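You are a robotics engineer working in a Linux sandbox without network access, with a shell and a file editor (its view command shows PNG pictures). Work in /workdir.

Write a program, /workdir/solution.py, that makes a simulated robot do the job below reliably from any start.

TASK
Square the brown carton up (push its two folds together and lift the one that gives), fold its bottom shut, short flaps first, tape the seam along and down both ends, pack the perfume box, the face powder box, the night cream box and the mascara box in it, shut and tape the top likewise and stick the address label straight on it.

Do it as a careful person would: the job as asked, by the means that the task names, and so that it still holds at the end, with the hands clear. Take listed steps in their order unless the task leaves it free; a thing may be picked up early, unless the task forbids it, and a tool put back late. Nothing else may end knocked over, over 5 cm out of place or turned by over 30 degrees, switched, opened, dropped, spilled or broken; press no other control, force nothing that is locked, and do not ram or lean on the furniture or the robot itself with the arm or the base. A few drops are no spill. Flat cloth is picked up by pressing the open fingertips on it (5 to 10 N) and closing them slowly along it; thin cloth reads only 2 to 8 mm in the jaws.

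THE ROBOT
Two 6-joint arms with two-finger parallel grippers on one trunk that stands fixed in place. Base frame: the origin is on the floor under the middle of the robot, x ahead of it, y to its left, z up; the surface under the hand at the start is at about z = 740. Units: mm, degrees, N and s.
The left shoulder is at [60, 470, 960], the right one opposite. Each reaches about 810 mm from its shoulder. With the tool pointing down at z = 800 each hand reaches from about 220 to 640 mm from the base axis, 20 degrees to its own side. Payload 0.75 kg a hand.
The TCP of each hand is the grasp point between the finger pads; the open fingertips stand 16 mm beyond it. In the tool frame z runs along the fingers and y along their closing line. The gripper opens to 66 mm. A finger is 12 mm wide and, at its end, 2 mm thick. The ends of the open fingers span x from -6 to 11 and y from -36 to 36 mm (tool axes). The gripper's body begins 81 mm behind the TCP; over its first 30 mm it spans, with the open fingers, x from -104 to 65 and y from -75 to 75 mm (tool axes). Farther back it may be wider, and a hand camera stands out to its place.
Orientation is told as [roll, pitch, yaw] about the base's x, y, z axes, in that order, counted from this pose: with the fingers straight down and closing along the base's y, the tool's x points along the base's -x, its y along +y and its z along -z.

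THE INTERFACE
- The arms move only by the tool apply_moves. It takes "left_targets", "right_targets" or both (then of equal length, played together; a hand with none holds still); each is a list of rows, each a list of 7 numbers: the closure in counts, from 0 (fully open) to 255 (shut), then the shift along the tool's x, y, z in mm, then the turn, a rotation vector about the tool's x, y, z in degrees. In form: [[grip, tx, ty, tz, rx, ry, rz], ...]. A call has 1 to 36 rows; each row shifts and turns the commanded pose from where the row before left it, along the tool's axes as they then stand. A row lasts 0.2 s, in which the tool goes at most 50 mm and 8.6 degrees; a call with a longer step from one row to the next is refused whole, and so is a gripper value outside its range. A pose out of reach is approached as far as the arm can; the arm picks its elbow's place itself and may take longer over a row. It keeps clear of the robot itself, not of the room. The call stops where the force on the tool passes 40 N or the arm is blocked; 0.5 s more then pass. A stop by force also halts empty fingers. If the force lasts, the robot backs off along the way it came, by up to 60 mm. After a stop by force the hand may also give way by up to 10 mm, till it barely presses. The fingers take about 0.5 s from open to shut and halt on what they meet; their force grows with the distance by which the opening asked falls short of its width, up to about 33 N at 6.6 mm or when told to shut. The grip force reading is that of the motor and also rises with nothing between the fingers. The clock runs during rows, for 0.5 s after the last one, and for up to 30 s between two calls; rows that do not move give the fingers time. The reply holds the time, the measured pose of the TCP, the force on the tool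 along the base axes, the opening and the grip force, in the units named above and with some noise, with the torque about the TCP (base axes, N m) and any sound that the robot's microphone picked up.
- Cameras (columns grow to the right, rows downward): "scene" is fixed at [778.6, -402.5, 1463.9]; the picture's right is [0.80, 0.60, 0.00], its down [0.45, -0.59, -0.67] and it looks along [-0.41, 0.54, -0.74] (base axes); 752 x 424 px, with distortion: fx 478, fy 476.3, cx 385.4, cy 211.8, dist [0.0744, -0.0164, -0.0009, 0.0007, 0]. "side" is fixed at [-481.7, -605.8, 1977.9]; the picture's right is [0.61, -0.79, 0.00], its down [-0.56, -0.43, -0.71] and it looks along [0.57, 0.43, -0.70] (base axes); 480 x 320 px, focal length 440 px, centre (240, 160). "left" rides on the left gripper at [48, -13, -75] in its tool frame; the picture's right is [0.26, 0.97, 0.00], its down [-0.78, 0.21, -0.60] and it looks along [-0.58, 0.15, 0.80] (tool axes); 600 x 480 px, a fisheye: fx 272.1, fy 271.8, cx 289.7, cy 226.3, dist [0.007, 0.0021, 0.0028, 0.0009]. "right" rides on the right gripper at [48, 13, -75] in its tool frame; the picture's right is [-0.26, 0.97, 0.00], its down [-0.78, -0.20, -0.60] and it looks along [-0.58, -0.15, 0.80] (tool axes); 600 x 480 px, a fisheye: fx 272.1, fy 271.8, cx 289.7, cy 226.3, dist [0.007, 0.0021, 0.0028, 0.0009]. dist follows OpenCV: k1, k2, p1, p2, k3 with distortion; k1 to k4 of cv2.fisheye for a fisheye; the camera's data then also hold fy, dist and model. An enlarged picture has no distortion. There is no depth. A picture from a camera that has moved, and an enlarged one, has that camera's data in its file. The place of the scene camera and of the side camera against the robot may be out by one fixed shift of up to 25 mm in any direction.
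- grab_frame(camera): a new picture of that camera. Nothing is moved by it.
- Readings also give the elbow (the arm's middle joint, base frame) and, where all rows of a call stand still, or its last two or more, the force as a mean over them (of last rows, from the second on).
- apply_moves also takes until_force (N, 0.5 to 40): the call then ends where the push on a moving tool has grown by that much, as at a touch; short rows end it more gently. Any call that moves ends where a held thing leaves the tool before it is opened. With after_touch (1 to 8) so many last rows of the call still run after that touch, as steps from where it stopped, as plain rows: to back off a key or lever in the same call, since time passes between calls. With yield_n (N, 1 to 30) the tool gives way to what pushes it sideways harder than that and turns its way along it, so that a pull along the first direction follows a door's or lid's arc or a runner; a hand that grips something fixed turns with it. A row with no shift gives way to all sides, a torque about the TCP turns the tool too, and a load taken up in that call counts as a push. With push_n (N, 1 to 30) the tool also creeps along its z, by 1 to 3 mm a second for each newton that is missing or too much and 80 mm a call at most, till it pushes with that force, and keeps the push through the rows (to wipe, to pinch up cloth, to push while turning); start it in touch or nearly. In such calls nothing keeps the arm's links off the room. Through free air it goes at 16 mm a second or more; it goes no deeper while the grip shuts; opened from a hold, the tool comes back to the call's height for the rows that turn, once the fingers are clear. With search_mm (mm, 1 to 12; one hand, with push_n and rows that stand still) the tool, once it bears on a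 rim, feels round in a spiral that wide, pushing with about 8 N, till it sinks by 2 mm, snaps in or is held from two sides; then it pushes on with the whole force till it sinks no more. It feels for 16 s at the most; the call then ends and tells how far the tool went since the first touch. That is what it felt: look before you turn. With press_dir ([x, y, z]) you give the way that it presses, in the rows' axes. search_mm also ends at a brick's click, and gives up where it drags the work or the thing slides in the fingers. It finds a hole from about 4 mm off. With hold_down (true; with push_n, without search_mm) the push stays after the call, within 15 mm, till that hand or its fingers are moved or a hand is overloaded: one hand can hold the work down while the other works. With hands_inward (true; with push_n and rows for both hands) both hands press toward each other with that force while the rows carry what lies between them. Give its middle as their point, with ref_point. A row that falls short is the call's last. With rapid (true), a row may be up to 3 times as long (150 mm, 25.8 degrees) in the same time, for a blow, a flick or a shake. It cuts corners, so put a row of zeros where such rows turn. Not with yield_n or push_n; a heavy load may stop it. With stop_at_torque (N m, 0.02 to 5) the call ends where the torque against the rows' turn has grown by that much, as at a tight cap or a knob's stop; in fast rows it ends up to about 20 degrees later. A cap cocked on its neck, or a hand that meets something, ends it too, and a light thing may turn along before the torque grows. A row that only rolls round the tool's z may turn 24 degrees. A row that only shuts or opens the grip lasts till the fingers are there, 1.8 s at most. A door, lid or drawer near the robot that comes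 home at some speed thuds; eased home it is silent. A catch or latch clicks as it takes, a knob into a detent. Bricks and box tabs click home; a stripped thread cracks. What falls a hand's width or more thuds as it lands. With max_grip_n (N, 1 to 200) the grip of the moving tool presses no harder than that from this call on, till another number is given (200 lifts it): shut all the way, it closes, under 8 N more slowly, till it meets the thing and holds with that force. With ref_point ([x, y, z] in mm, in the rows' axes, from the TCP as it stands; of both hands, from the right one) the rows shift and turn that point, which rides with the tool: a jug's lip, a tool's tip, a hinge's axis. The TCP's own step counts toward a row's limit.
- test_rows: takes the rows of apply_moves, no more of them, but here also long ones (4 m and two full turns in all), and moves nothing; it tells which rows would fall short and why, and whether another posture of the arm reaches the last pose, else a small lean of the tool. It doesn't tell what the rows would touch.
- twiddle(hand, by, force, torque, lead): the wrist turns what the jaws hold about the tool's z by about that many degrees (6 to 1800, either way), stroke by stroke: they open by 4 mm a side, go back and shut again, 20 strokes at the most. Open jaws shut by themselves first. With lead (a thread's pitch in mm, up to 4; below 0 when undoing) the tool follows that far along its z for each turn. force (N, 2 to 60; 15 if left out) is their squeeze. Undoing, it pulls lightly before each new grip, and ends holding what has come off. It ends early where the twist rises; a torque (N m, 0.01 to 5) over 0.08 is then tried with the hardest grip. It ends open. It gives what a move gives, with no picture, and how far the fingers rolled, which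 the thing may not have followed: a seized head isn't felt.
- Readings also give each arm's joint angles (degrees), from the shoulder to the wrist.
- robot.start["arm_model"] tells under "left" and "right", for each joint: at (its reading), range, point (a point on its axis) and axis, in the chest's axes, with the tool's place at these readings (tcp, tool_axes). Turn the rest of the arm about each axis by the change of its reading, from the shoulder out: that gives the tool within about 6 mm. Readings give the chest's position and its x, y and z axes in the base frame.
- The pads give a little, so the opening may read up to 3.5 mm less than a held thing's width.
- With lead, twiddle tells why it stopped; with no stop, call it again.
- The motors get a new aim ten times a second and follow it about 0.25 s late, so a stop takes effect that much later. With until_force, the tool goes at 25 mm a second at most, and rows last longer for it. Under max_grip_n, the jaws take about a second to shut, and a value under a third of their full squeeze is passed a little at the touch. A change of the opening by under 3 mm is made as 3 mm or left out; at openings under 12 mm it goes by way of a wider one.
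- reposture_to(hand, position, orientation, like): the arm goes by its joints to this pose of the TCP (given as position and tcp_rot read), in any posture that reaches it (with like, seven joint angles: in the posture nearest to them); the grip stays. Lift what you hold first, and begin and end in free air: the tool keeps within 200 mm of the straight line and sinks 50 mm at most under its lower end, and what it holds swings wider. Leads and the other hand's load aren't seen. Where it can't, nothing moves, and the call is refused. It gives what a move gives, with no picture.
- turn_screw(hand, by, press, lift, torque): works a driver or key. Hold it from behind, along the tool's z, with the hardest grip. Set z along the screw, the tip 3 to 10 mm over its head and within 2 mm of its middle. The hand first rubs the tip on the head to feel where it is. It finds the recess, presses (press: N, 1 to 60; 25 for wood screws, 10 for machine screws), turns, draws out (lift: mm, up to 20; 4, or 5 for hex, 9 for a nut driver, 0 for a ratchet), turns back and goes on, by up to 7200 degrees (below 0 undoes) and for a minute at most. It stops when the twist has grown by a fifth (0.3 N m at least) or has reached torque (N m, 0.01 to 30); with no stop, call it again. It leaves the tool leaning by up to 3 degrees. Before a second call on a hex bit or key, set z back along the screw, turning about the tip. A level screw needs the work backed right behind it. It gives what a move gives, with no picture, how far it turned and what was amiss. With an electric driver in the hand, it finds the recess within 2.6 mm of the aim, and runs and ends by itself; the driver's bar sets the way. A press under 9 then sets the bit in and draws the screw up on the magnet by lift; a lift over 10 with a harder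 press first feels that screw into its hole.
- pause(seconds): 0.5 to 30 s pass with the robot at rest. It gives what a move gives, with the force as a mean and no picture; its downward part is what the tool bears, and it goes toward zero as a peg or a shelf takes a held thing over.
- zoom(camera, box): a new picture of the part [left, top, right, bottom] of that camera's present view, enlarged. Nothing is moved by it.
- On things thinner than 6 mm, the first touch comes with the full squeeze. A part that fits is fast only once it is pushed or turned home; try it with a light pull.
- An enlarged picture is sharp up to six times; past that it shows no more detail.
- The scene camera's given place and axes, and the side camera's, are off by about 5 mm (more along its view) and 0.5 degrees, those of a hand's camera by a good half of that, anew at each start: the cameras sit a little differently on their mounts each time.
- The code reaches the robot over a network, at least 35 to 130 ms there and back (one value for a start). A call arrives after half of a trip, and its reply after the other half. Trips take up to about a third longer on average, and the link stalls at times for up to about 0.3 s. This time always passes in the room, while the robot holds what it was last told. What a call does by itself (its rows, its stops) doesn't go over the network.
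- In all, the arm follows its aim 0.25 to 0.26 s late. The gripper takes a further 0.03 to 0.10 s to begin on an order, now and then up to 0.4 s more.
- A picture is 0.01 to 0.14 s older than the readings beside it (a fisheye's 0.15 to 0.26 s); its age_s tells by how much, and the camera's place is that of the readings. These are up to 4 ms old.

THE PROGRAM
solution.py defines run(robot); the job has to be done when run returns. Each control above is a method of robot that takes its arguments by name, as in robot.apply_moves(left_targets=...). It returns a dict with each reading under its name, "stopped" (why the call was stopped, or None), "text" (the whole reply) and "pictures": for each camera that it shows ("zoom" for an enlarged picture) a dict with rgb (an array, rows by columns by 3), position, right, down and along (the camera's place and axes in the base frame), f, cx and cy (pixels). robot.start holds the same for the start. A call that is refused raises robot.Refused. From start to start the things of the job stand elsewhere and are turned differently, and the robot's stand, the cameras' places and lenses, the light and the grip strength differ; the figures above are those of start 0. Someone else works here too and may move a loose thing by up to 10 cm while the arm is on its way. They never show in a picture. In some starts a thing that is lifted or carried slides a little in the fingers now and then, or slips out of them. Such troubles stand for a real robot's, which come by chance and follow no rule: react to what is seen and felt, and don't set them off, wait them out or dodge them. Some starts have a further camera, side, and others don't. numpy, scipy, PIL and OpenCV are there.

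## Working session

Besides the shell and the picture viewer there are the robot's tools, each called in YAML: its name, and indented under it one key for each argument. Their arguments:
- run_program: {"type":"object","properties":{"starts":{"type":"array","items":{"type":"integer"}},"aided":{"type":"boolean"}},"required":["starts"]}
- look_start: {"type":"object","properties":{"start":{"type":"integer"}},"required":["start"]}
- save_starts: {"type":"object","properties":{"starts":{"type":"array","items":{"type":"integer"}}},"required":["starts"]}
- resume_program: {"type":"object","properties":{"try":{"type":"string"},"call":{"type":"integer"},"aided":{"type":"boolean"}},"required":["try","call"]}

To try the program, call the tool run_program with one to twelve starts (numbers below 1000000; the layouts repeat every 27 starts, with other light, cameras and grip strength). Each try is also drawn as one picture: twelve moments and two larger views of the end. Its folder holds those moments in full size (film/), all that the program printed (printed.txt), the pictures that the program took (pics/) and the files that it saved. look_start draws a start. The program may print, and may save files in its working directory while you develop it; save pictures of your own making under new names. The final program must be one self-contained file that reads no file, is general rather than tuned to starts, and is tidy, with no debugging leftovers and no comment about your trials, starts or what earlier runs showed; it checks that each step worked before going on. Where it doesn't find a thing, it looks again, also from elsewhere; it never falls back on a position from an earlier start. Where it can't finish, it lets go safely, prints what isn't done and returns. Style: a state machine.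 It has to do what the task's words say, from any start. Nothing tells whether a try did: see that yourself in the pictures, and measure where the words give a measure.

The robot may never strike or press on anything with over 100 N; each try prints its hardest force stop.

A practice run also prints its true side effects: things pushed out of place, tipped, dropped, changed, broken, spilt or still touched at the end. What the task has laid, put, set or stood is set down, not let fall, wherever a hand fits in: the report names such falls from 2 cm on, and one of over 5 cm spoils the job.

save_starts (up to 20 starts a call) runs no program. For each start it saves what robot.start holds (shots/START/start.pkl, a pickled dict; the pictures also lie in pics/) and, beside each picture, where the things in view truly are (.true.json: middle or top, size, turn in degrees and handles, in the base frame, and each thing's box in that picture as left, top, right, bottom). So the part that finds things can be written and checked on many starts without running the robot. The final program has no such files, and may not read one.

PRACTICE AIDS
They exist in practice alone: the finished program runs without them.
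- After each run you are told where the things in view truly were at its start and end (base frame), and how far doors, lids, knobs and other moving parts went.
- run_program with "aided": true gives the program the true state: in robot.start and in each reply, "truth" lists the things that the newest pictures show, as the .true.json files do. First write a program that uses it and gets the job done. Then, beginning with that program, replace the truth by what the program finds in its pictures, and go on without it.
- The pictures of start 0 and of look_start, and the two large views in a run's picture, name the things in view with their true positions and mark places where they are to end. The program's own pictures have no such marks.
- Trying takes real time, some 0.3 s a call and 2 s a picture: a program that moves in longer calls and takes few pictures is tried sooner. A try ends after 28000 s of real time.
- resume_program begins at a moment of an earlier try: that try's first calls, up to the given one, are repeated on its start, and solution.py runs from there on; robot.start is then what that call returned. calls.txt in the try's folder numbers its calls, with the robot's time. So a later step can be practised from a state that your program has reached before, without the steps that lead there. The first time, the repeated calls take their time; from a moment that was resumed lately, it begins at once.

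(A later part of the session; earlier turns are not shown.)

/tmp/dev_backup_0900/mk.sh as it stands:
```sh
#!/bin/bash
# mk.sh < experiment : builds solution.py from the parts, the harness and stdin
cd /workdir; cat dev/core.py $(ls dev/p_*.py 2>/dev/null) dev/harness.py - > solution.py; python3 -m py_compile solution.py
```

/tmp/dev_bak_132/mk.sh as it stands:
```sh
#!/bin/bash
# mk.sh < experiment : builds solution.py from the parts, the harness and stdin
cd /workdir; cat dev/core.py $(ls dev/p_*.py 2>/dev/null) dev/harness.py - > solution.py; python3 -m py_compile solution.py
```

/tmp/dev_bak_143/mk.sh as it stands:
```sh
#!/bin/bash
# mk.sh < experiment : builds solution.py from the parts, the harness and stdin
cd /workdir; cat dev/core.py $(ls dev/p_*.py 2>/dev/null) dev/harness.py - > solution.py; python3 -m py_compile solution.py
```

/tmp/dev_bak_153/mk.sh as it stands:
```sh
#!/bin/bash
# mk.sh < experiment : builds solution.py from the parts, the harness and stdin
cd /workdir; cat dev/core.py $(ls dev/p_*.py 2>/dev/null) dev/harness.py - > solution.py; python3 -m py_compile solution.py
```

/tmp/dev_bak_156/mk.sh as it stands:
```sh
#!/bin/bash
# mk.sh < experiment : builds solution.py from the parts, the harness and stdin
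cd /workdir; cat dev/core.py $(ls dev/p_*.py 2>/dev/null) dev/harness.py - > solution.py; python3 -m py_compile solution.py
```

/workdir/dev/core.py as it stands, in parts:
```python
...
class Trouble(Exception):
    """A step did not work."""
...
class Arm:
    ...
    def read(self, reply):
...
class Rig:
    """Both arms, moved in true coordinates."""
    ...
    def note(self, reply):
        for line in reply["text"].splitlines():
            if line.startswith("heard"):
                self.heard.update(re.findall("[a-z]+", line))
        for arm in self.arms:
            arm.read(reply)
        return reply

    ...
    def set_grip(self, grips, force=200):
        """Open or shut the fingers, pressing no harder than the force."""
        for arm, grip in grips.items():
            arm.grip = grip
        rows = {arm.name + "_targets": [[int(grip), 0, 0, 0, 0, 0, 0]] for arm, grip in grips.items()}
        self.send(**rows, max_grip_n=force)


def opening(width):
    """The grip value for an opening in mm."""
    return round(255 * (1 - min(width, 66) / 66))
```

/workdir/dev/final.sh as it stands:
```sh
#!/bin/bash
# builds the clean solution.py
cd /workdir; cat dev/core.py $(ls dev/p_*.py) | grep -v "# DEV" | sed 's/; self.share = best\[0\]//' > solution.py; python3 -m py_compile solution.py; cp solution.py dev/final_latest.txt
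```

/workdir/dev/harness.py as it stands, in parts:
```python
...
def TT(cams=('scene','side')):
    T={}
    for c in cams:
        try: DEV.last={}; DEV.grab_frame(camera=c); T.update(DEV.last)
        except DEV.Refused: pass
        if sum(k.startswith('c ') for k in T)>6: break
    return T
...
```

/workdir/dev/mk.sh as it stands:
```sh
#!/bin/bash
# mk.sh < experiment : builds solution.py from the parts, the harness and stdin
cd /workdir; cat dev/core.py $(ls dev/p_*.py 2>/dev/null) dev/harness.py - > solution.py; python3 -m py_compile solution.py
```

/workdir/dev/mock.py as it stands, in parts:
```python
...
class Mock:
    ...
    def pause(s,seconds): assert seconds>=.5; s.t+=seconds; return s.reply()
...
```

```bash
cd /workdir; cat > /tmp/e2.txt <<'E'
END='put_gun_back_x'
_move=Rig.move; DROPS=[1]
def mv(self,arm,*ways,**k):
    if JOB.state=='take_gun' and k.get('step')==18 and DROPS:
        DROPS.pop(); _move(self,arm,ways[0],**k); self.set_grip({arm:opening(50)}); self.note(DEV.pause(seconds=1.5)); raise Trouble('let go in the test')
    return _move(self,arm,*ways,**k)
Rig.move=mv
def after(j):
    global END
    if j.state in('tidy_gun','take_gun'):
        T=TT(); print('  truth',[(k,T[k]['centre'],T[k].get('yaw'),T[k].get('tilt')) for k in('red tape gun','night cream box') if k in T])
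    if j.troubles.total()>12 or j.state in('tip_over','give_up'): END=j.state
E
dev/mk.sh < /tmp/e2.txt
```

```text
(no output)
```

run_program:
  starts: [300]
  aided: true

```text
start 300: the program ran to its end; ended at 1434 s after 832 calls; force stops 1, the hardest at 43 N; side effects: none; picture: runs/160_start300/film.png
truly, at the start (base frame, mm): brown carton middle [338.0, 114.0, 742.0], turned -90.0 degrees; perfume box middle [330.0, 335.0, 757.0], turned 33.0 degrees; brown carton inside top [299.0, 114.0, 813.0], turned -90.0 degrees; face powder box middle [339.0, -241.0, 752.0], turned 61.0 degrees; night cream box middle [463.0, 367.0, 758.0], turned -73.0 degrees; mascara box middle [582.0, -60.0, 751.0], turned -133.0 degrees; address label middle [416.0, -238.0, 815.0], turned -77.0 degrees; brown carton back wall middle [339.0, -26.0, 751.0], turned to 178.0 degrees (shut 90.0, open 0.0); brown carton right wall middle [339.0, -56.0, 744.0], turned to 2.0 degrees (shut 90.0, open 0.0); brown carton back top flap middle [420.0, -26.0, 751.0], turned to 0.0 degrees (shut 90.0, open 0.0); brown carton right top flap middle [416.0, -56.0, 744.0], turned to -0.0 degrees (shut 90.0, open 0.0); brown carton back bottom flap middle [257.0, -26.0, 751.0], turned to 0.0 degrees (shut 90.0, open 0.0); brown carton right bottom flap middle [261.0, -56.0, 744.0], turned to -0.0 degrees (shut 90.0, open 0.0); brown carton left wall middle [338.0, 144.0, 748.0], turned to 2.0 degrees (shut 90.0, open 0.0); brown carton left top flap middle [416.0, 144.0, 748.0], turned to 0.0 degrees (shut 90.0, open 0.0); label feeder middle [477.0, -224.0, 777.0], turned -77.0 degrees
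truly, at the end (base frame, mm): brown carton middle [372.0, 166.0, 856.0], turned -157.0 degrees; perfume box middle [332.0, 337.0, 757.0], turned 33.0 degrees; brown carton inside top [400.0, 100.0, 896.0], turned -157.0 degrees; face powder box middle [281.0, 451.0, 752.0], turned -95.0 degrees; night cream box middle [467.0, 350.0, 758.0], turned -82.0 degrees; mascara box middle [328.0, 525.0, 752.0], turned -90.0 degrees; address label middle [416.0, -238.0, 815.0], turned -77.0 degrees; pink sponge pack middle [405.0, -360.0, 785.0], turned -90.0 degrees; hook rack sign middle [345.0, -575.0, 766.0], turned -90.0 degrees; purple sponge pack middle [305.0, -360.0, 785.0], turned -90.0 degrees; red tape gun middle [489.0, 492.0, 769.0], turned 4.0 degrees; orange sponge pack middle [505.0, -360.0, 785.0], turned -90.0 degrees; notched bar middle [280.0, -575.0, 749.0], turned -90.0 degrees; hook rack base middle [465.0, -575.0, 751.0], turned -90.0 degrees; brown carton front bottom flap middle [386.0, 133.0, 902.0], turned to 90.1 degrees (shut 90.0, open 0.0); brown carton left bottom flap middle [458.0, 126.0, 898.0], turned to 89.9 degrees (shut 90.0, open 0.0)
truly, parts that move: brown carton back wall turns from 90 (shut) to 0 (open) degrees: 178 at the start, 45 to 178 on the way, 92.4 at the end; brown carton right wall turns from 90 (shut) to 0 (open) degrees: 2 at the start, 2 to 135 on the way, 87.6 at the end; brown carton back top flap turns from 90 (shut) to 0 (open) degrees: 0 at the start, 0 to 2.9 on the way, 1 at the end; brown carton right top flap turns from 90 (shut) to 0 (open) degrees: -0 at the start, -0 to 0.1 on the way, 0.1 at the end; brown carton back bottom flap turns from 90 (shut) to 0 (open) degrees: 0 at the start, -1.5 to 90.4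 on the way, 90.2 at the end; brown carton right bottom flap turns from 90 (shut) to 0 (open) degrees: -0 at the start, -1 to 105.7 on the way, 89.9 at the end; brown carton left wall turns from 90 (shut) to 0 (open) degrees: 2 at the start, 2 to 135 on the way, 87.6 at the end; brown carton left top flap turns from 90 (shut) to 0 (open) degrees: 0 at the start, 0 to 0 on the way, -0 at the end
, 1360 s)
   enter left 2 [-14.   3. 116.  85.  99. 100.] [  0.  30. 111.  -0.  39.   3.] 9
== check_tape (call 807, 1380 s)
   carton [399.  100.1  22.7  88.   90.5  90.   89.7  90. ] 0.85 [0.2 0.2 0.2 0.2 2.6 3.  2.4 3. ]
  true-seen [-406.8   61.6 -856. ] [  0.    0.  -22.7] fb=90
   tape 14 15 15 17 72 72 71 69 69 69 71 71 71 72 72 76 31 31 31 29
== end at tip_over (call 832, 1434 s) 6 to do
-------------------------------------------------------------------------------------------------------------------------------------------------------------------------------------------------------------------------------------------------------------------------------------------------------------------------------------------------------------------------------------------------------------------------------------------------------------------------------------------------------------------------------------------------------------------------------------------------------------------------------------------------------------------------------------------------------------------------------------------------------------------------------------------------------------------------------------------------------------------------------------------------------------------------------------------------------------------------------------------------------------------------------------------------------------------------------------------------------------------------------------------------------------------------------------------------------------------------------------------------------------------------------------------------------------------------------------------------------------------------------------------------------------------------------------------------------------------------------------------------------------------------------------------------------------------------------------------------------------------------------------------------------------------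-----------------------------------------------------------------------------------------------------------------------------------------------------------------------------------------------------------------------------------------------------------------------------------------------------------------------------------------------------------------------------------------------------------------------------------------------------------------------------------------------------------------
```

```bash
cd /workdir; grep -v "^---" runs/160_start300/printed.txt | awk '/== take_gun/{c++} c>=1' | grep -v "enter\|true-seen" | cut -c1-150 | head -150
```

```text
== take_gun (call 618, 1140 s)
   gun [-1.6  1.  -0.4] 0.98
take_gun: let go in the test
== back_off (call 634, 1163 s)
== put_gun_back (call 636, 1166 s)
  truth [('red tape gun', [512.0, 490.0, 822.0], 3.0, 90), ('night cream box', [464.0, 371.0, 758.0], -75.0, 0)]
== tidy_gun (call 638, 1167 s)
   tidy [385.8 386.8 788.6] z[ 6. 12. 99.] y[-29.  95. -10.] 0.9799196787148594 0.0 [401.5 467.  769. ] z[  0.   0. 100.] y[ -6. 100.   0.]
  truth [('red tape gun', [496.0, 482.0, 769.0], 3.0, 0), ('night cream box', [467.0, 350.0, 758.0], -82.0, 0)]
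== tidy_gun (call 661, 1203 s)
   tidy [404.6 460.2 769. ] z[  0.   0. 100.] y[ -5. 100.   0.] 0.9586466165413534 0.0 [401.5 467.  769. ] z[  0.   0. 100.] y[ -6. 100.   0.]
  truth [('night cream box', [467.0, 350.0, 758.0], -82.0, 0)]
== take_gun (call 674, 1218 s)
   gun [ 0.3  2.1 -0.1] 0.98
== aim_gun (call 690, 1244 s)
   aimed [ 0.2 -0.1  2.8  0.  -3.2 -1.4] 2
== start_tape (call 701, 1264 s)
  G (-116 5 80 3 0) seen (-110 0 5 81) true (-117 3 7 79) F 1.7 -0.1 w 19.9 slip (0 3 -4 -1) 93
  G (-116 5 80 4 0) seen (-110 0 4 81) true (-119 3 5 78) F 2.6 0.5 w 19.9 slip (0 3 -4 -1) 91
  G (-116 5 80 4 0) seen (-110 -1 5 81) true (-117 3 6 79) F 2.6 0.1 w 19.9 slip (0 3 -5 0) 91
  G (-116 38 80 7 3) seen (-110 -2 42 80) true (-118 1 43 78) F 3.6 1.6 w 20.7 slip (0 4 -5 3) 91 rip, rip
  G (-116 38 80 4 3) seen (-112 -8 47 81) true (-119 0 44 79) F 3.8 -0.6 w 20.2 slip (0 4 -6 2) 90
  G (-116 52 80 2 3) seen (-98 3 59 83) true (-106 5 56 82) F -0.0 0.1 w 19.6 slip (0 5 -5 0) 92 rip
  G (-114 70 80 0 3) seen (-112 -2 76 80) true (-123 4 74 78) F -0.3 0.7 w 19.6 slip (0 4 -6 0) 93
  G (-98 68 80 1 1) seen (-91 5 68 81) true (-100 10 66 78) F -0.1 0.9 w 19.6 slip (-1 4 -5 0) 88
  G (-94 62 80 2 -4) seen (-83 2 62 82) true (-92 4 61 80) F 0.4 -3.5 w 19.6 slip (-1 4 -5 -1) 93
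  G (-82 62 80 2 -6) seen (-76 1 61 81) true (-86 1 60 79) F 1.2 -5.5 w 19.5 slip (-1 4 -4 -2) 93
== run_tape (call 733, 1292 s)
  G (-60 62 78 2 -6) seen (-56 0 60 78) true (-66 -2 60 76) F 1.0 -5.6 w 19.5 slip (-1 4 -4 -1) 93 rip
  G (-35 62 74 2 -6) seen (-35 -2 60 74) true (-44 -2 61 72) F 1.3 -5.7 w 19.5 slip (-1 5 -5 -1) 92 rip
  G (-10 62 67 2 -6) seen (-11 3 60 67) true (-20 0 60 65) F 1.4 -5.7 w 19.5 slip (-1 4 -5 -1) 90 rip
  G (15 62 58 2 -6) seen (16 -2 59 58) true (10 -1 60 57) F 1.2 -5.4 w 19.5 slip (-1 4 -5 -1) 90 rip, rip
  G (40 62 49 2 -6) seen (40 0 57 50) true (32 -2 61 47) F 0.9 -5.7 w 19.5 slip (-1 4 -5 -1) 93 rip
  G (60 62 41 2 -6) seen (62 1 55 42) true (53 -1 61 40) F 0.4 -5.7 w 19.5 slip (-1 4 -5 -1) 93 rip, rip
  G (78 62 32 2 -6) seen (75 4 54 32) true (67 -1 60 29) F 1.2 -5.4 w 19.6 slip (-1 4 -4 -1) 92
  G (95 62 24 2 -6) seen (92 2 54 24) true (85 -3 61 21) F 1.3 -5.4 w 19.8 slip (-1 3 -4 0) 91 rip, rip
  G (99 62 22 2 0) seen (107 1 55 24) true (100 -5 61 21) F -0.2 -0.4 w 19.5 slip (-1 3 -4 -1) 91
  G (120 62 20 1 0) seen (126 -2 52 22) true (118 -7 59 19) F -0.4 0.2 w 19.5 slip (-1 3 -4 -1) 89
  G (120 39 20 0 -2) seen (123 2 26 22) true (116 -5 32 20) F -0.8 -1.1 w 19.5 slip (-1 3 -4 -2) 89
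  G (116 37 20 -7 -2) seen (118 8 25 22) true (116 6 26 21) F -7.1 -1.4 w 19.8 slip (0 3 -1 -2) 89 rip
  G (116 31 20 -7 -2) seen (116 9 15 20) true (115 4 17 19) F -6.9 -0.3 w 19.8 slip (0 3 1 -2) 85
  G (116 24 20 -7 -2) seen (115 6 11 19) true (114 2 9 19) F -6.6 -0.4 w 19.9 slip (0 3 3 -2) 87
  G (116 17 20 -7 -2) seen (114 1 2 20) true (114 -4 0 20) F -6.3 -0.2 w 19.9 slip (-1 3 3 -1) 88 rip
  G (116 5 20 -2 0) seen (115 -1 4 20) true (114 -3 3 20) F -1.4 -0.2 w 19.9 slip (-1 3 4 -1) 89
  G (118 8 45 -2 0) seen (114 -2 2 44) true (114 -4 1 44) F -0.3 0.8 w 19.9 slip (-1 3 3 -2) 92
  G (124 11 62 -2 0) seen (121 -2 6 61) true (121 -4 5 61) F -1.2 1.3 w 19.9 slip (-2 4 3 -2) 90
  G (156 19 62 0 0) seen (158 0 18 62) true (157 -3 16 62) F -0.5 0.1 w 19.8 slip (-2 4 3 -1) 94
   heard Counter({'rip': 15, 'heard': 12, 'snap': 1})
== put_gun_back (call 795, 1360 s)
== check_tape (call 807, 1380 s)
   carton [399.  100.1  22.7  88.   90.5  90.   89.7  90. ] 0.85 [0.2 0.2 0.2 0.2 2.6 3.  2.4 3. ]
   tape 14 15 15 17 72 72 71 69 69 69 71 71 71 72 72 76 31 31 31 29
== end at tip_over (call 832, 1434 s) 6 to do
```

```bash
cd /workdir; grep -v "^---" runs/160_start300/printed.txt | awk '/== take_gun/{c++} c<1' | grep -v "enter\|true-seen" | cut -c1-190 | sed -n 1,140p
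```

```text
== survey (call 0, 0 s)
flat [340.2  45.1  -0.1] 0.8110236220472441
== find_things (call 90, 147 s)
tape gun [401.5 467.    3.2] 0.69
label [ 415.  -235.   192.8] 0.51
perfume box [332.6 335.8 122.3] 0.86
night cream box [466.2 368.1  13.2] 0.76
face powder box [ 337.8 -238.8   59. ] 0.72
mascara box [582.2 -59.8 136.9] 0.71
   best [395. 105.  24.] [124.  19.  17.  22.  17.] clutter
   best [430.  60. -20.] [119.  10. 237.   7.  15.] feeder
   best [400.  75.  18.] [74. 21. 33.] feeder
   drag way [430.  60. -20.] 10
   cpu 18
== clear (call 91, 166 s)
   room -77 draws [   6.  -11.  -32.  -37.  -46.  -58.  -71.  -87. -100. -111. -120. -146. -161.] [[-65.0, -55.0, 0.0]] 3.3836541504725233
   box mascara box [2.6 3.4 0.1] 0.96
   pushed to [ 519.8 -111.1  137. ]
== search_box (call 100, 185 s)
   search mascara box [578. -63. 133.] 0.93 [578. -63. 133.] 0.98 [686.  70.  67.] 0.26 [685.  68.  90.] 0.43
== clear (call 113, 209 s)
   room -75 draws [   9.  -14.  -33.  -42.  -55.  -66.  -85.  -96. -108. -117. -142. -159.] [[-65.0, -55.0, 0.0]] 4.969827943529879
   box mascara box [-0.4 -0.6  0. ] 0.94
   pushed to [ 512.1 -118.8  133.2]
== search_box (call 122, 228 s)
   search mascara box [568. -72. 128.] 0.95 [568. -72. 128.] 0.98 [692.  68.  57.] 0.19 [691.  66.  54.] 0.20
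== clear (call 135, 254 s)
   room -65 draws [  -8.  -23.  -30.  -44.  -55.  -71.  -84.  -89. -105. -109. -128. -149.] [] None
   room -64.93416877510379 gains [82. 77. 68. 65. 56. 54. 54. 53. 20. 19. 15. 14. 13. 12. 10.  9.]
   box mascara box [-0.2 -0.9 -0.1] 0.96
   pushed to [562.3 -82.6 163.8]
== search_box (call 144, 272 s)
   search mascara box [539. -93. 139.] 0.85 [539. -94. 139.] 0.88 [685.  70.  74.] 0.38 [691.  65.  84.] 0.47
== clear (call 156, 296 s)
   room -21 draws [  19.   -4.  -19.  -34.  -47.  -58.  -65.  -91. -102. -141.] [[-34.0, -29.0, 0.0]] 10
   box mascara box [ 0.3 -0.8 -0. ] 0.8
   pushed to [ 504.9 -122.8  139.2]
== search_box (call 167, 316 s)
   search mascara box [ 530. -104.  135.] 0.77 [ 530. -104.  136.] 0.84 [669. -82.  92.] 0.15 [669. -81.  97.] 0.10
== clear (call 180, 341 s)
   room -11 draws [   4.   -9.  -23.  -36.  -50.  -55.  -73.  -88. -112. -134.] [] None
   room -11.345244357062484 gains [29. 26. 21. 20. 15. 15. 10. 10.  7.  2.  2. -6.]
   box mascara box [ 0.  -1.4 -0.6] 0.65
   pushed to [ 526.9 -108.3  149.9]
== search_box (call 189, 356 s)
   search mascara box [ 522. -111.  141.] 0.72 [ 522. -111.  142.] 0.79 [669. -64.  91.] 0.15 [668. -86.  90.] 0.11
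== clear (call 201, 379 s)
   box mascara box [ 0.2 -2.1 -0.2] 0.96
   box mascara box [-0.2 -0.1 -0.4] 0.9
== clear (call 222, 409 s)
   box mascara box [ 2.2 -4.5 -0.7] 0.94
   box mascara box [-0.3  0.1  0.1] 0.96
   best [325.  525.   11.7] [213.  40.  34.  18.  17.] gun
== clear (call 245, 446 s)
   box face powder box [ 3.8 -0.4  1.3] 0.93
   box face powder box [ 0.5  0.2 -0. ] 0.95
== clear (call 267, 476 s)
   box face powder box [ 1.3 -2.5 -0.4] 0.94
   box face powder box [0.2 0.1 0.4] 0.96
   best [280.  450.   -5.2] [182.  31.  23.  14.  12.] mascara box
== clear (call 295, 523 s)
== drag (call 296, 524 s)
   carton [341.1  45.8  -0.3] 0.99 [0.3 0.4 0.2]
   drag way [430.  60. -20.] 10
   stroke [341.1  45.8  -0.3] [430.  60. -20.] (array([4.4, 4.2, 0.8]), array([-7.1,  3.3, 10.3])) (array([0.2, 4.8, 3.9]), array([-6.7, -8.7, 11.8]))
== drag (call 311, 561 s)
   carton [431.8  62.8 -19.2] 0.99 [0.3 0.4 0.2]
   drag way [430.  60. -20.] 11
== square (call 322, 590 s)
   met 11 {'rests': array([ 4.1, 10.5]), 'folds': array([ 166., -176.])} [ 162.3 -175.2] [ 4.2 11.8]
   closer 13.500459551574522 [ 5.3 86.5]
== overbend (call 337, 622 s)
   top [158.1  -3.2] [  7.9 138.4]
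  T L round [453. 132. 809.] hd 74.0 up -0.01 bb=0 bt=0 bw=72 fb=0 ft=0 lb=0 lw=108 rb=0 rt=0 rw=108
  T L on [453. 133. 808.] hd 74.0 up -0.01 bb=0 bt=0 bw=72 fb=0 ft=0 lb=0 lw=108 rb=0 rt=0 rw=108
   hands [  0.1  43.3 139.4] [ -2.3  -2.7 138.3] [-0.5  0.1  7.7] [-1.9 -2.1  2.3]
  T R off [439. 114. 814.] hd 73.9 up 0.00 bb=0 bt=0 bw=87 fb=0 lb=0 lt=0 lw=93 rb=0 rt=0 rw=93
   hands [ -8.1  17.  146.6] [ -9.7 -42.3 144.9] [-4.2 -8.  13. ] [ 16.4  22.9 -13. ]
   [344 stop: stopped in row 12 (left hand): the force on the tool passed its limit ]
overbend: stopped in row 12 (left hand): the force on the tool passed its limit at 43 N (the readings are from after the stop); the commanded pose is now the measured one
== back_off (call 346, 639 s)
== check_square (call 351, 646 s)
   carton [419.4  98.8  -5.7  60.1   0.8] 0.92 [0.3 0.3 0.2 0.2 0.8]
== square_on (call 368, 687 s)
square_on: no room for the left hand
== back_off (call 369, 688 s)
== check_square (call 370, 689 s)
   carton [419.   98.7  -5.8  59.9   0.5] 0.96 [0.3 0.4 0.2 0.2 1. ]
== square_on (call 385, 717 s)
square_on: no room for the left hand
== back_off (call 386, 718 s)
== check_square (call 387, 719 s)
   carton [418.9  98.7  -5.7  59.9   0.7] 0.96 [0.3 0.3 0.2 0.2 0.9]
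== square_on (call 402, 747 s)
square_on: no room for the left hand
== back_off (call 403, 748 s)
== check_square (call 404, 749 s)
   carton [418.8  98.9  -5.7  59.9   0.6] 0.96 [0.3 0.3 0.2 0.2 0.9]
== square_on (call 419, 778 s)
== overbend (call 428, 799 s)
   top [172.5  15. ] [ 14.6 136.9]
  T L round [427. 184. 809.] hd 84.4 up -0.02 bb=0 bt=0 bw=72 fb=0 lb=0 lw=108 rb=0 rt=0 rw=108
  T L on [427. 185. 808.] hd 84.3 up -0.02 bb=0 bt=0 bw=71 fb=0 lb=0 lw=109 rb=0 rt=0 rw=109
   hands [ -0.7  58.6 138.7] [ -7.4  15.9 136.2] [-4.5  2.1  5.4] [-3.  -2.5  8.1]
  T R off [428. 188. 809.] hd 83.6 up 0.00 bb=0 bt=0 bw=70 lb=0 lt=0 lw=110 rb=0 rt=0 rw=110
   hands [ -0.7  58.8 138.6] [  0.5 -29.2 180.9] [-2.8  2.5  6.1] [ 5.6  5.4 -2.7]
   over [  0.3 122.1 105.4]
== check_square (call 437, 817 s)
   carton [434.2  88.    0.3  83.4  -0.3] 0.87 [0.3 0.5 0.2 0.3 1.1]
== stand_up (call 454, 855 s)
   flap 2.3
   flap 2.3
  T hanging [397. 103. 945.] hd 22.2 up -1.00 bb=-1 bt=0 bw=97 fb=0 lb=1 lw=83 rb=0 rt=0 rw=83
== crease_flaps (call 468, 882 s)
   carton [400.2 103.3  23.9  82.7   0.2   1.7  -0.5  -1.2] 0.9 [0.2 0.2 0.2 0.2 0.8 0.8 0.6 0.6]
   flap 2.3
  R creased moved [ 1. -3.  4.] [-1. -2. -2.] bb=-1 fb=0 lb=1 lw=83 rb=15 l [ 1.  2. -4.] F[ 3. -5.  3.] w2.3
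   flap 2.3
  R creased moved [1. 1. 0.] [ 1. -0. -2.] bb=-1 fb=-2 lb=13 lw=81 rb=11 l [ 4.  5. -4.] F[-3.  6. -1.] w2.3
== fold_short_flaps (call 504, 942 s)
   carton [402.7 108.9  25.1  81.9  -0.1  12.3  -2.3  10.1] 0.87 [0.2 0.2 0.2 0.2 0.8 0.5 0.5 0.6]
  R short moved [-3.  2.  0.] [0. 0. 3.] bb=-2 fb=-2 lb=86 lw=87 rb=85 l [ 1. -1.  4.] F[ 1. -1. -1.] w66.0 r [ 3. -1.  4.] F[-1. -1. -1.] w0.0
== hold_short_flaps (call 532, 996 s)
   edges [ nan 14.8]
   edges [-29.2  23.2]
   edges [-23.8  29.8]
  R R off moved [-7.  3.  0.] [0. 0. 3.] bb=-2 fb=-1 lb=90 lw=87 rb=90 l [2. 1. 1.] F[1. 1. 4.] w66.0 r [-1. -3. -1.] F[ 4.  7. -1.] w0.0
   edges [-31.   29.8]
   carton [395.3 112.3  25.5  87.1  -1.5  90.1  -1.2  90. ] 0.92 [0.3 0.3 0.2 0.3 0.7 3.  0.7 3. ]
== trap_short_flaps (call 559, 1037 s)
   flap 2.3
  R right 65 moved [-4. -2.  1.] [-0.  0. -2.] bb=60 fb=-1 lb=90 lw=87 rb=90 l [0. 0. 0.] F[0. 0. 4.] w66.0 r [-0.  3.  5.] F[-4. -6. -0.] w2.5
   flap 2.5
== fold_long_flaps (call 571, 1064 s)
 6:5.0(0,-5) 14:4.1(1,-3) 22:4.0(1,0) 30:4.5(1,0) 30:5.2(1,0)  R left moved [ -1. -10.   1.] [-1.  0. -2.] bb=62 fb=20 lb=87 lw=88 rb=89 l [ 3.  2. -1.] F[-2. 10.  2.] w0.0 r [ 3. -3.  4.] F
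 38:5.9(1,4) 46:7.0(1,3) 55:8.1(0,2) 63:8.7(0,1) 71:9.2(0,0) 80:9.5(-1,0) 80:9.4(-1,0)  R left moved [ -2. -14.   0.] [ 0.  0. -2.] bb=40 fb=90 lb=90 lw=90 rb=90 l [ 3.  3. -1.] F[ 3.  1. 12
  R R out moved [-8. -9.  0.] [ 0.  0. -3.] bb=35 fb=90 lb=90 lw=88 rb=90 l [ 3.  2. -1.] F[ 2.  1. 12.] w0.0 r [-3.  4. -8.] F[ 4.  5. -2.] w18.5
== shut_lid (call 595, 1096 s)
  R held moved [-7. -8.  0.] [ 0. -0. -3.] bb=90 fb=90 lb=90 lw=88 rb=90 l [3. 0. 0.] F[ 0. -1. -3.] w0.0 r [-3.  1.  2.] F[ 3.  1. 20.] w65.7
   carton [398.9  99.3  23.2  87.5  90.5  90.   90.3  90. ] 0.96 [0.3 0.3 0.3 0.3 3.  3.  3.  3. ]
```

```bash
cd /workdir; ls runs/160_start300/pics/*.png | xargs -n1 basename | grep -v "left\|right" | head -12 | tr '\n' ' '; grep -n "SQUARING\|OVERBENDING\|FOLD_JAWS\|FOLD_TIPS" dev/p_5ways.py | head; grep -n "^SQUARING" -B6 -A48 dev/p_5ways.py; grep -h -A1 "T R off" runs/1[45]*/printed.txt | grep hands | tail -32
```

```text
000_scene.png 000_side.png 383_scene.png 385_scene.png 387_scene.png 478_scene.png 480_scene.png 482_scene.png 513_scene.png 534_scene.png 535_side.png 541_side.png 114:FOLD_JAWS = 12.0      # with one finger on the table, the other then meets the right fold at its hinge
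115:FOLD_TIPS = vec(CORNER, (4, FOLD_JAWS / 2 + 2, 16))
116:SQUARING = [(2, 16, 0, 23, 35), (8, 16, 0, 23, 35), (16, 15, 0.5, 23, 35), (30, 13.5, 2, 27, 35), (45, 10.5, 3.5, 38, 36),
119:OVERBENDING = [(104, 2, 7, 0), (120, 1, 7, 0), (137, 0, 6, 0), (137, 0, 6, 0), (118, 0, 2, 0), (100, 0, 0, 10), (90, 0, 0, 40)]
127:    return (touch((0, folds[0], rests[0] + 10 * (sind(lean_left) - sind(23))), leaning(-90, lean_left), -EZ, FOLD_TIPS[0]),
128:            touch((0, folds[1], rests[1]) + lifted, leaning(90, lean_right), -EX, FOLD_TIPS[1]))
110-def drag_slack(arm, start, end):
111-    return min(map(arm.slack, dragging(arm, start, end, drag_offset(arm, start, end), 13))) - 10
112-
113-
114-FOLD_JAWS = 12.0      # with one finger on the table, the other then meets the right fold at its hinge
115-FOLD_TIPS = vec(CORNER, (4, FOLD_JAWS / 2 + 2, 16))
116:SQUARING = [(2, 16, 0, 23, 35), (8, 16, 0, 23, 35), (16, 15, 0.5, 23, 35), (30, 13.5, 2, 27, 35), (45, 10.5, 3.5, 38, 36),
117-            (60, 8, 4, 40, 39), (75, 6, 4.5, 40, 42), (90, 4, 5.5, 42, 44), (104, 2.5, 7, 45, 46)]
118-"""Shear, push along and down, lean of the left and of the right hand."""
119-OVERBENDING = [(104, 2, 7, 0), (120, 1, 7, 0), (137, 0, 6, 0), (137, 0, 6, 0), (118, 0, 2, 0), (100, 0, 0, 10), (90, 0, 0, 40)]
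120-"""Shear, push along and down, and how far the finger is off the carton."""
121-
122-
123-def squaring(key, rests=(4.3, 9.2), folds=(170, -170)):
124-    """Both hands at the flat carton, as the right one lifts its fold; they began at these heights and places."""
125-    shear, _, _, lean_left, lean_right = key
126-    lifted = (rot(-shear * EX) - rot(-2 * EX)) @ vec(0, -WIDTH, 0)
127-    return (touch((0, folds[0], rests[0] + 10 * (sind(lean_left) - sind(23))), leaning(-90, lean_left), -EZ, FOLD_TIPS[0]),
128-            touch((0, folds[1], rests[1]) + lifted, leaning(90, lean_right), -EX, FOLD_TIPS[1]))
129-
130-
131-def overbending(key, fold=170):
132-    """The left hand on the upper wall of the lying carton, whose left fold is at this place."""
133-    shear, _, _, off = key
134-    return touch((0, fold - 150 - WIDTH * cosd(shear), 8 + WIDTH * sind(shear) + off), leaning(-90, 32), tip=vec(10, 0, 16))
135-
136-
137-def round_the_top(fold=170):
138-    """The left hand from its fold to above the upper wall."""
139-    below = [touch((0, fold + y, z), leaning(-90, 45), tip=CORNER) for y, z in ((12, 16), (52, 100), (60, 170))]
140-    return below + [overbending((104, 0, 0, 25), fold)]
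141-
142-
143-def flap_frame(which, angle):
144-    """An upper flap in the carton's frame: x along its hinge, y inward, z from the hinge to the free edge."""
145-    turn = rot(90 * which * EZ)
146-    return Pose(turn @ vec(0, -(WIDTH, LENGTH)[which % 2] / 2, (LONG_HINGE, SHORT_HINGE)[which % 2]), turn @ rot(-angle * EX))
147-
148-
149-def flap_grip(which, angle, along=-70.0, lean=50.0, reach=50.0):
150-    """The tool's pose with a long flap between its fingers."""
151-    return flap_frame(which, angle) @ Pose((along, -1.7, reach), tool_axes(leaning(0, lean), -EZ))
152-
153-
154-CREASED, SPRUNG = 33.0, 14.0      # a short flap is first bent this far, and springs back to here
155-TRAPPING, AJAR = 65.0, 32.0      # a long flap keeps both short ones level at this angle, and springs back to here
156-HALF_OPEN = 47.0      # a flap that has been folded down springs back to here
157-
158-
159-def creasing(which, angle, shear=90.0):
160-    """The left hand on a short flap, leaning from its own side."""
161-    side = 1 if which == NEAR else -1
162-    return flap_grip(which, angle, 10 * side, 13 * side, 56).turned((shear - 90) * EZ, flap_frame(which, 0).p)
163-
164-
   hands [  2.6  46.1 138.1] [  1.  -46.8 179.9] [-5.8  2.8  6.4] [ 6.3  6.1 -1.9]
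   hands [  1.8  49.6 139.3] [  2.4 -48.7 178.2] [0.1 0.3 7.3] [ 3.8  4.4 -1.7]
   hands [ -0.3  48.6 138.7] [  0.6 -49.5 175.5] [-5.1  3.9  7.1] [ 6.3  3.8 -2.3]
   hands [  0.6  48.2 138.6] [  1.3 -51.4 170.3] [-2.8  2.7 10.4] [ 6.8  5.  -1.1]
   hands [  1.3  49.9 138.4] [  1.7 -48.4 179.8] [-7.7  5.4  8.7] [ 6.3  5.5 -1.5]
   hands [ -1.3  50.3 137.2] [  0.4 -49.  180.8] [-2.6  2.9  7.7] [ 6.1  5.5 -1.4]
   hands [  0.8  47.2 139.8] [  1.  -45.7 180.5] [-0.6  1.1  6. ] [ 4.6  4.4 -1.7]
   hands [ -0.7  48.8 138.3] [ -0.6 -46.9 181.2] [-1.1  1.7  7.8] [ 5.1  4.2 -1.8]
   hands [ -1.4  49.9 137.8] [  6.2 -52.4 176.9] [-5.7  3.1  7.6] [ 6.8  5.1 -1.5]
   hands [ -1.6  44.  137.4] [ -2.2 -48.8 178.9] [-1.9  0.2  7.2] [ 5.9  3.8 -1. ]
   hands [  1.2  44.8 137.9] [  1.  -47.9 182. ] [-0.2  0.2  8.4] [ 7.7  6.2 -1.5]
   hands [  0.9  56.2 132.9] [  0.3 -47.3 177.7] [-6.1  5.4  6.4] [ 6.1  4.8 -2.3]
   hands [  0.7  45.4 136.8] [  2.2 -49.1 177.8] [-1.5  1.4  5.4] [ 7.3  6.4 -1.3]
   hands [  1.2  52.9 137.6] [  4.4 -47.2 183.7] [-3.4  3.4  7. ] [ 6.7  4.8 -0.8]
   hands [ -2.1  47.8 136.7] [  0.5 -47.8 177.3] [-3.8  2.4  5.2] [ 6.8  4.4 -0.8]
   hands [  2.3  47.7 139.1] [ -0.1 -45.  174.7] [-3.1  1.8  6.7] [ 5.2  4.3 -1.9]
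   hands [  0.6  45.5 137.5] [  4.  -49.6 176.9] [-0.3 -0.3  8.6] [ 6.5  4.7 -2. ]
   hands [ -1.9  46.9 139. ] [ -1.5 -47.2 179.4] [-4.1  2.7  8. ] [ 6.1  4.6 -1.8]
   hands [ -1.1  45.1 140.6] [ -0.7 -47.4 182.7] [-3.   2.6  8.4] [ 5.9  5.1 -1.7]
   hands [ -0.   49.2 138.6] [  4.6 -46.5 179.1] [0.  1.9 6.9] [ 4.8  4.5 -1.9]
   hands [  0.9  49.8 137.6] [  6.  -51.7 171.4] [-0.4  0.3  8.9] [ 6.7  4.  -1.8]
   hands [ -0.6  44.6 136.7] [  3.  -47.5 175.4] [-3.3  1.4  7.6] [ 7.5  7.  -1. ]
   hands [  1.4  45.7 139.1] [  1.2 -47.4 179.6] [-2.3  1.3  8.1] [ 7.8  6.5 -1. ]
```

```bash
cd /workdir; python3 - <<'E'
import cv2,numpy as np
ims=[cv2.resize(cv2.imread('runs/160_start300/pics/%d_scene.png'%n)[20:330,60:560],None,fx=1.5,fy=1.5,interpolation=cv2.INTER_CUBIC) for n in (385,387,480,482)]
ims=[np.uint8(255*(i/255)**0.6) for i in ims]
cv2.imwrite('v/a.png',np.vstack([np.hstack(ims[:2]),np.hstack(ims[2:])]))
E
grep -v "^---" runs/160_start300/printed.txt | grep -A3 "== square"| grep -v "^--" | head -12; sed -n 335,347p runs/160_start300/calls.txt
```

```text
== square (call 322, 590 s)
   enter left 0 [  19.   38.   84.   27.   61. -104.] [  12.   51.   82.   51.   65. -127.] 6
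   enter right 0 [ 41.  23. 117.  63.  18.   3.] [50. 38. 78. 39. 24. 39.] 10
   met 11 {'rests': array([ 4.1, 10.5]), 'folds': array([ 166., -176.])} [ 162.3 -175.2] [ 4.2 11.8]
== square_on (call 368, 687 s)
   enter left 0 [   8.   28.  110.   53.   54. -125.] [   7.   39.  109.   63.   52. -138.] -15
square_on: no room for the left hand
== back_off (call 369, 688 s)
== square_on (call 385, 717 s)
   enter left 0 [   8.   28.  110.   53.   54. -125.] [   7.   39.  109.   63.   52. -138.] -14
square_on: no room for the left hand
== back_off (call 386, 718 s)
335 615.0 s apply_moves
336 620.8 s apply_moves
337 621.8 s pause
338 627.7 s apply_moves
339 627.8 s grab_frame
340 630.0 s apply_moves
341 630.0 s grab_frame
342 632.0 s apply_moves
343 632.0 s grab_frame
344 634.9 s apply_moves
345 637.9 s pause
346 639.0 s pause
347 639.9 s apply_moves
```

View /workdir/v/a.png

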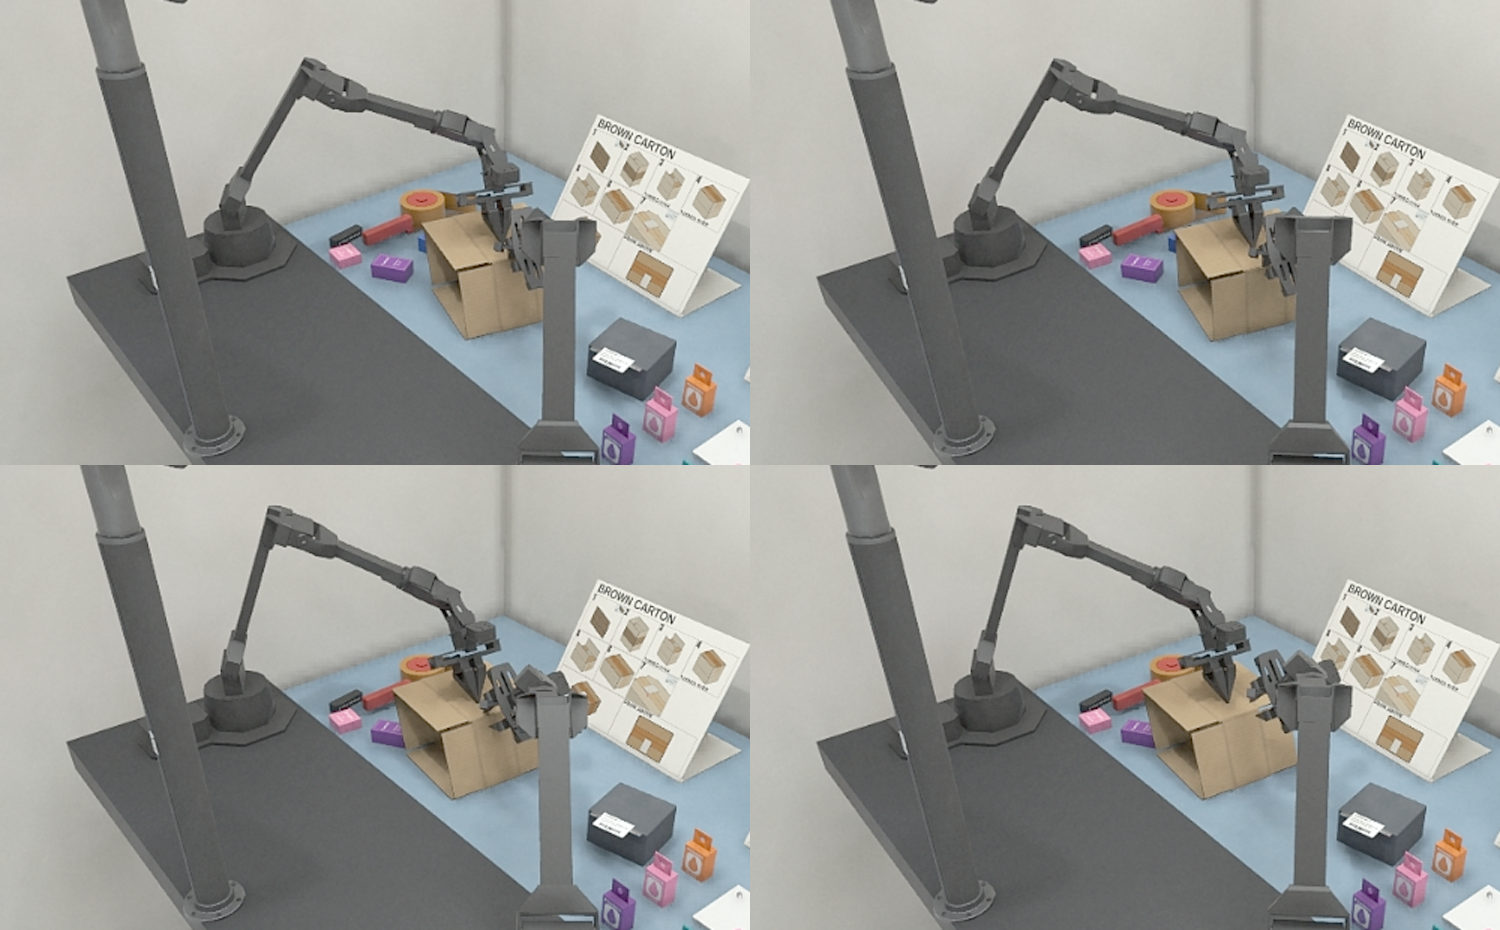

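```bash
cd /workdir; rm -f runs/160_start300/snap_*; dev/final.sh; mkdir -p /tmp/dev_bak_161 && cp dev/core.py dev/p_*.py /tmp/dev_bak_161/; python3 -m pyflakes solution.py 2>&1 | head; grep -n "print(\|open(\|pickle\|truth\|DEV" solution.py; python3 - <<'E'
import ast,re,builtins
s=open('/workdir/solution.py').read(); t=ast.parse(s)
defs=[n.name for n in ast.walk(t) if isinstance(n,(ast.FunctionDef,ast.ClassDef))]+[x.id for n in t.body if isinstance(n,ast.Assign) for tt in n.targets for x in ast.walk(tt) if isinstance(x,ast.Name)]
print('unused',[d for d in defs if len(re.findall(r'\b'+d+r'\b',s))<2 and not d.startswith('__')])
stored={n.id for n in ast.walk(t) if isinstance(n,ast.Name) and isinstance(n.ctx,ast.Store)}|set(defs)|{a.arg for a in ast.walk(t) if isinstance(a,ast.arg)}|{(a.asname or a.name) for a in ast.walk(t) if isinstance(a,ast.alias)}|set(dir(builtins))|{'why'}
print('undefined',{n.id for n in ast.walk(t) if isinstance(n,ast.Name)}-stored)
E
md5sum solution.py
```

```text
python3.13: No module named pyflakes
1807:            print("%s: %s" % (state, why))
2815:    print("Not done: " + "; ".join(job.to_do) if job.to_do else "The carton is packed, taped and labelled.")
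unused []
undefined set()
1cc19a5b5b287b596c0d696f5bf5454f  solution.py
```

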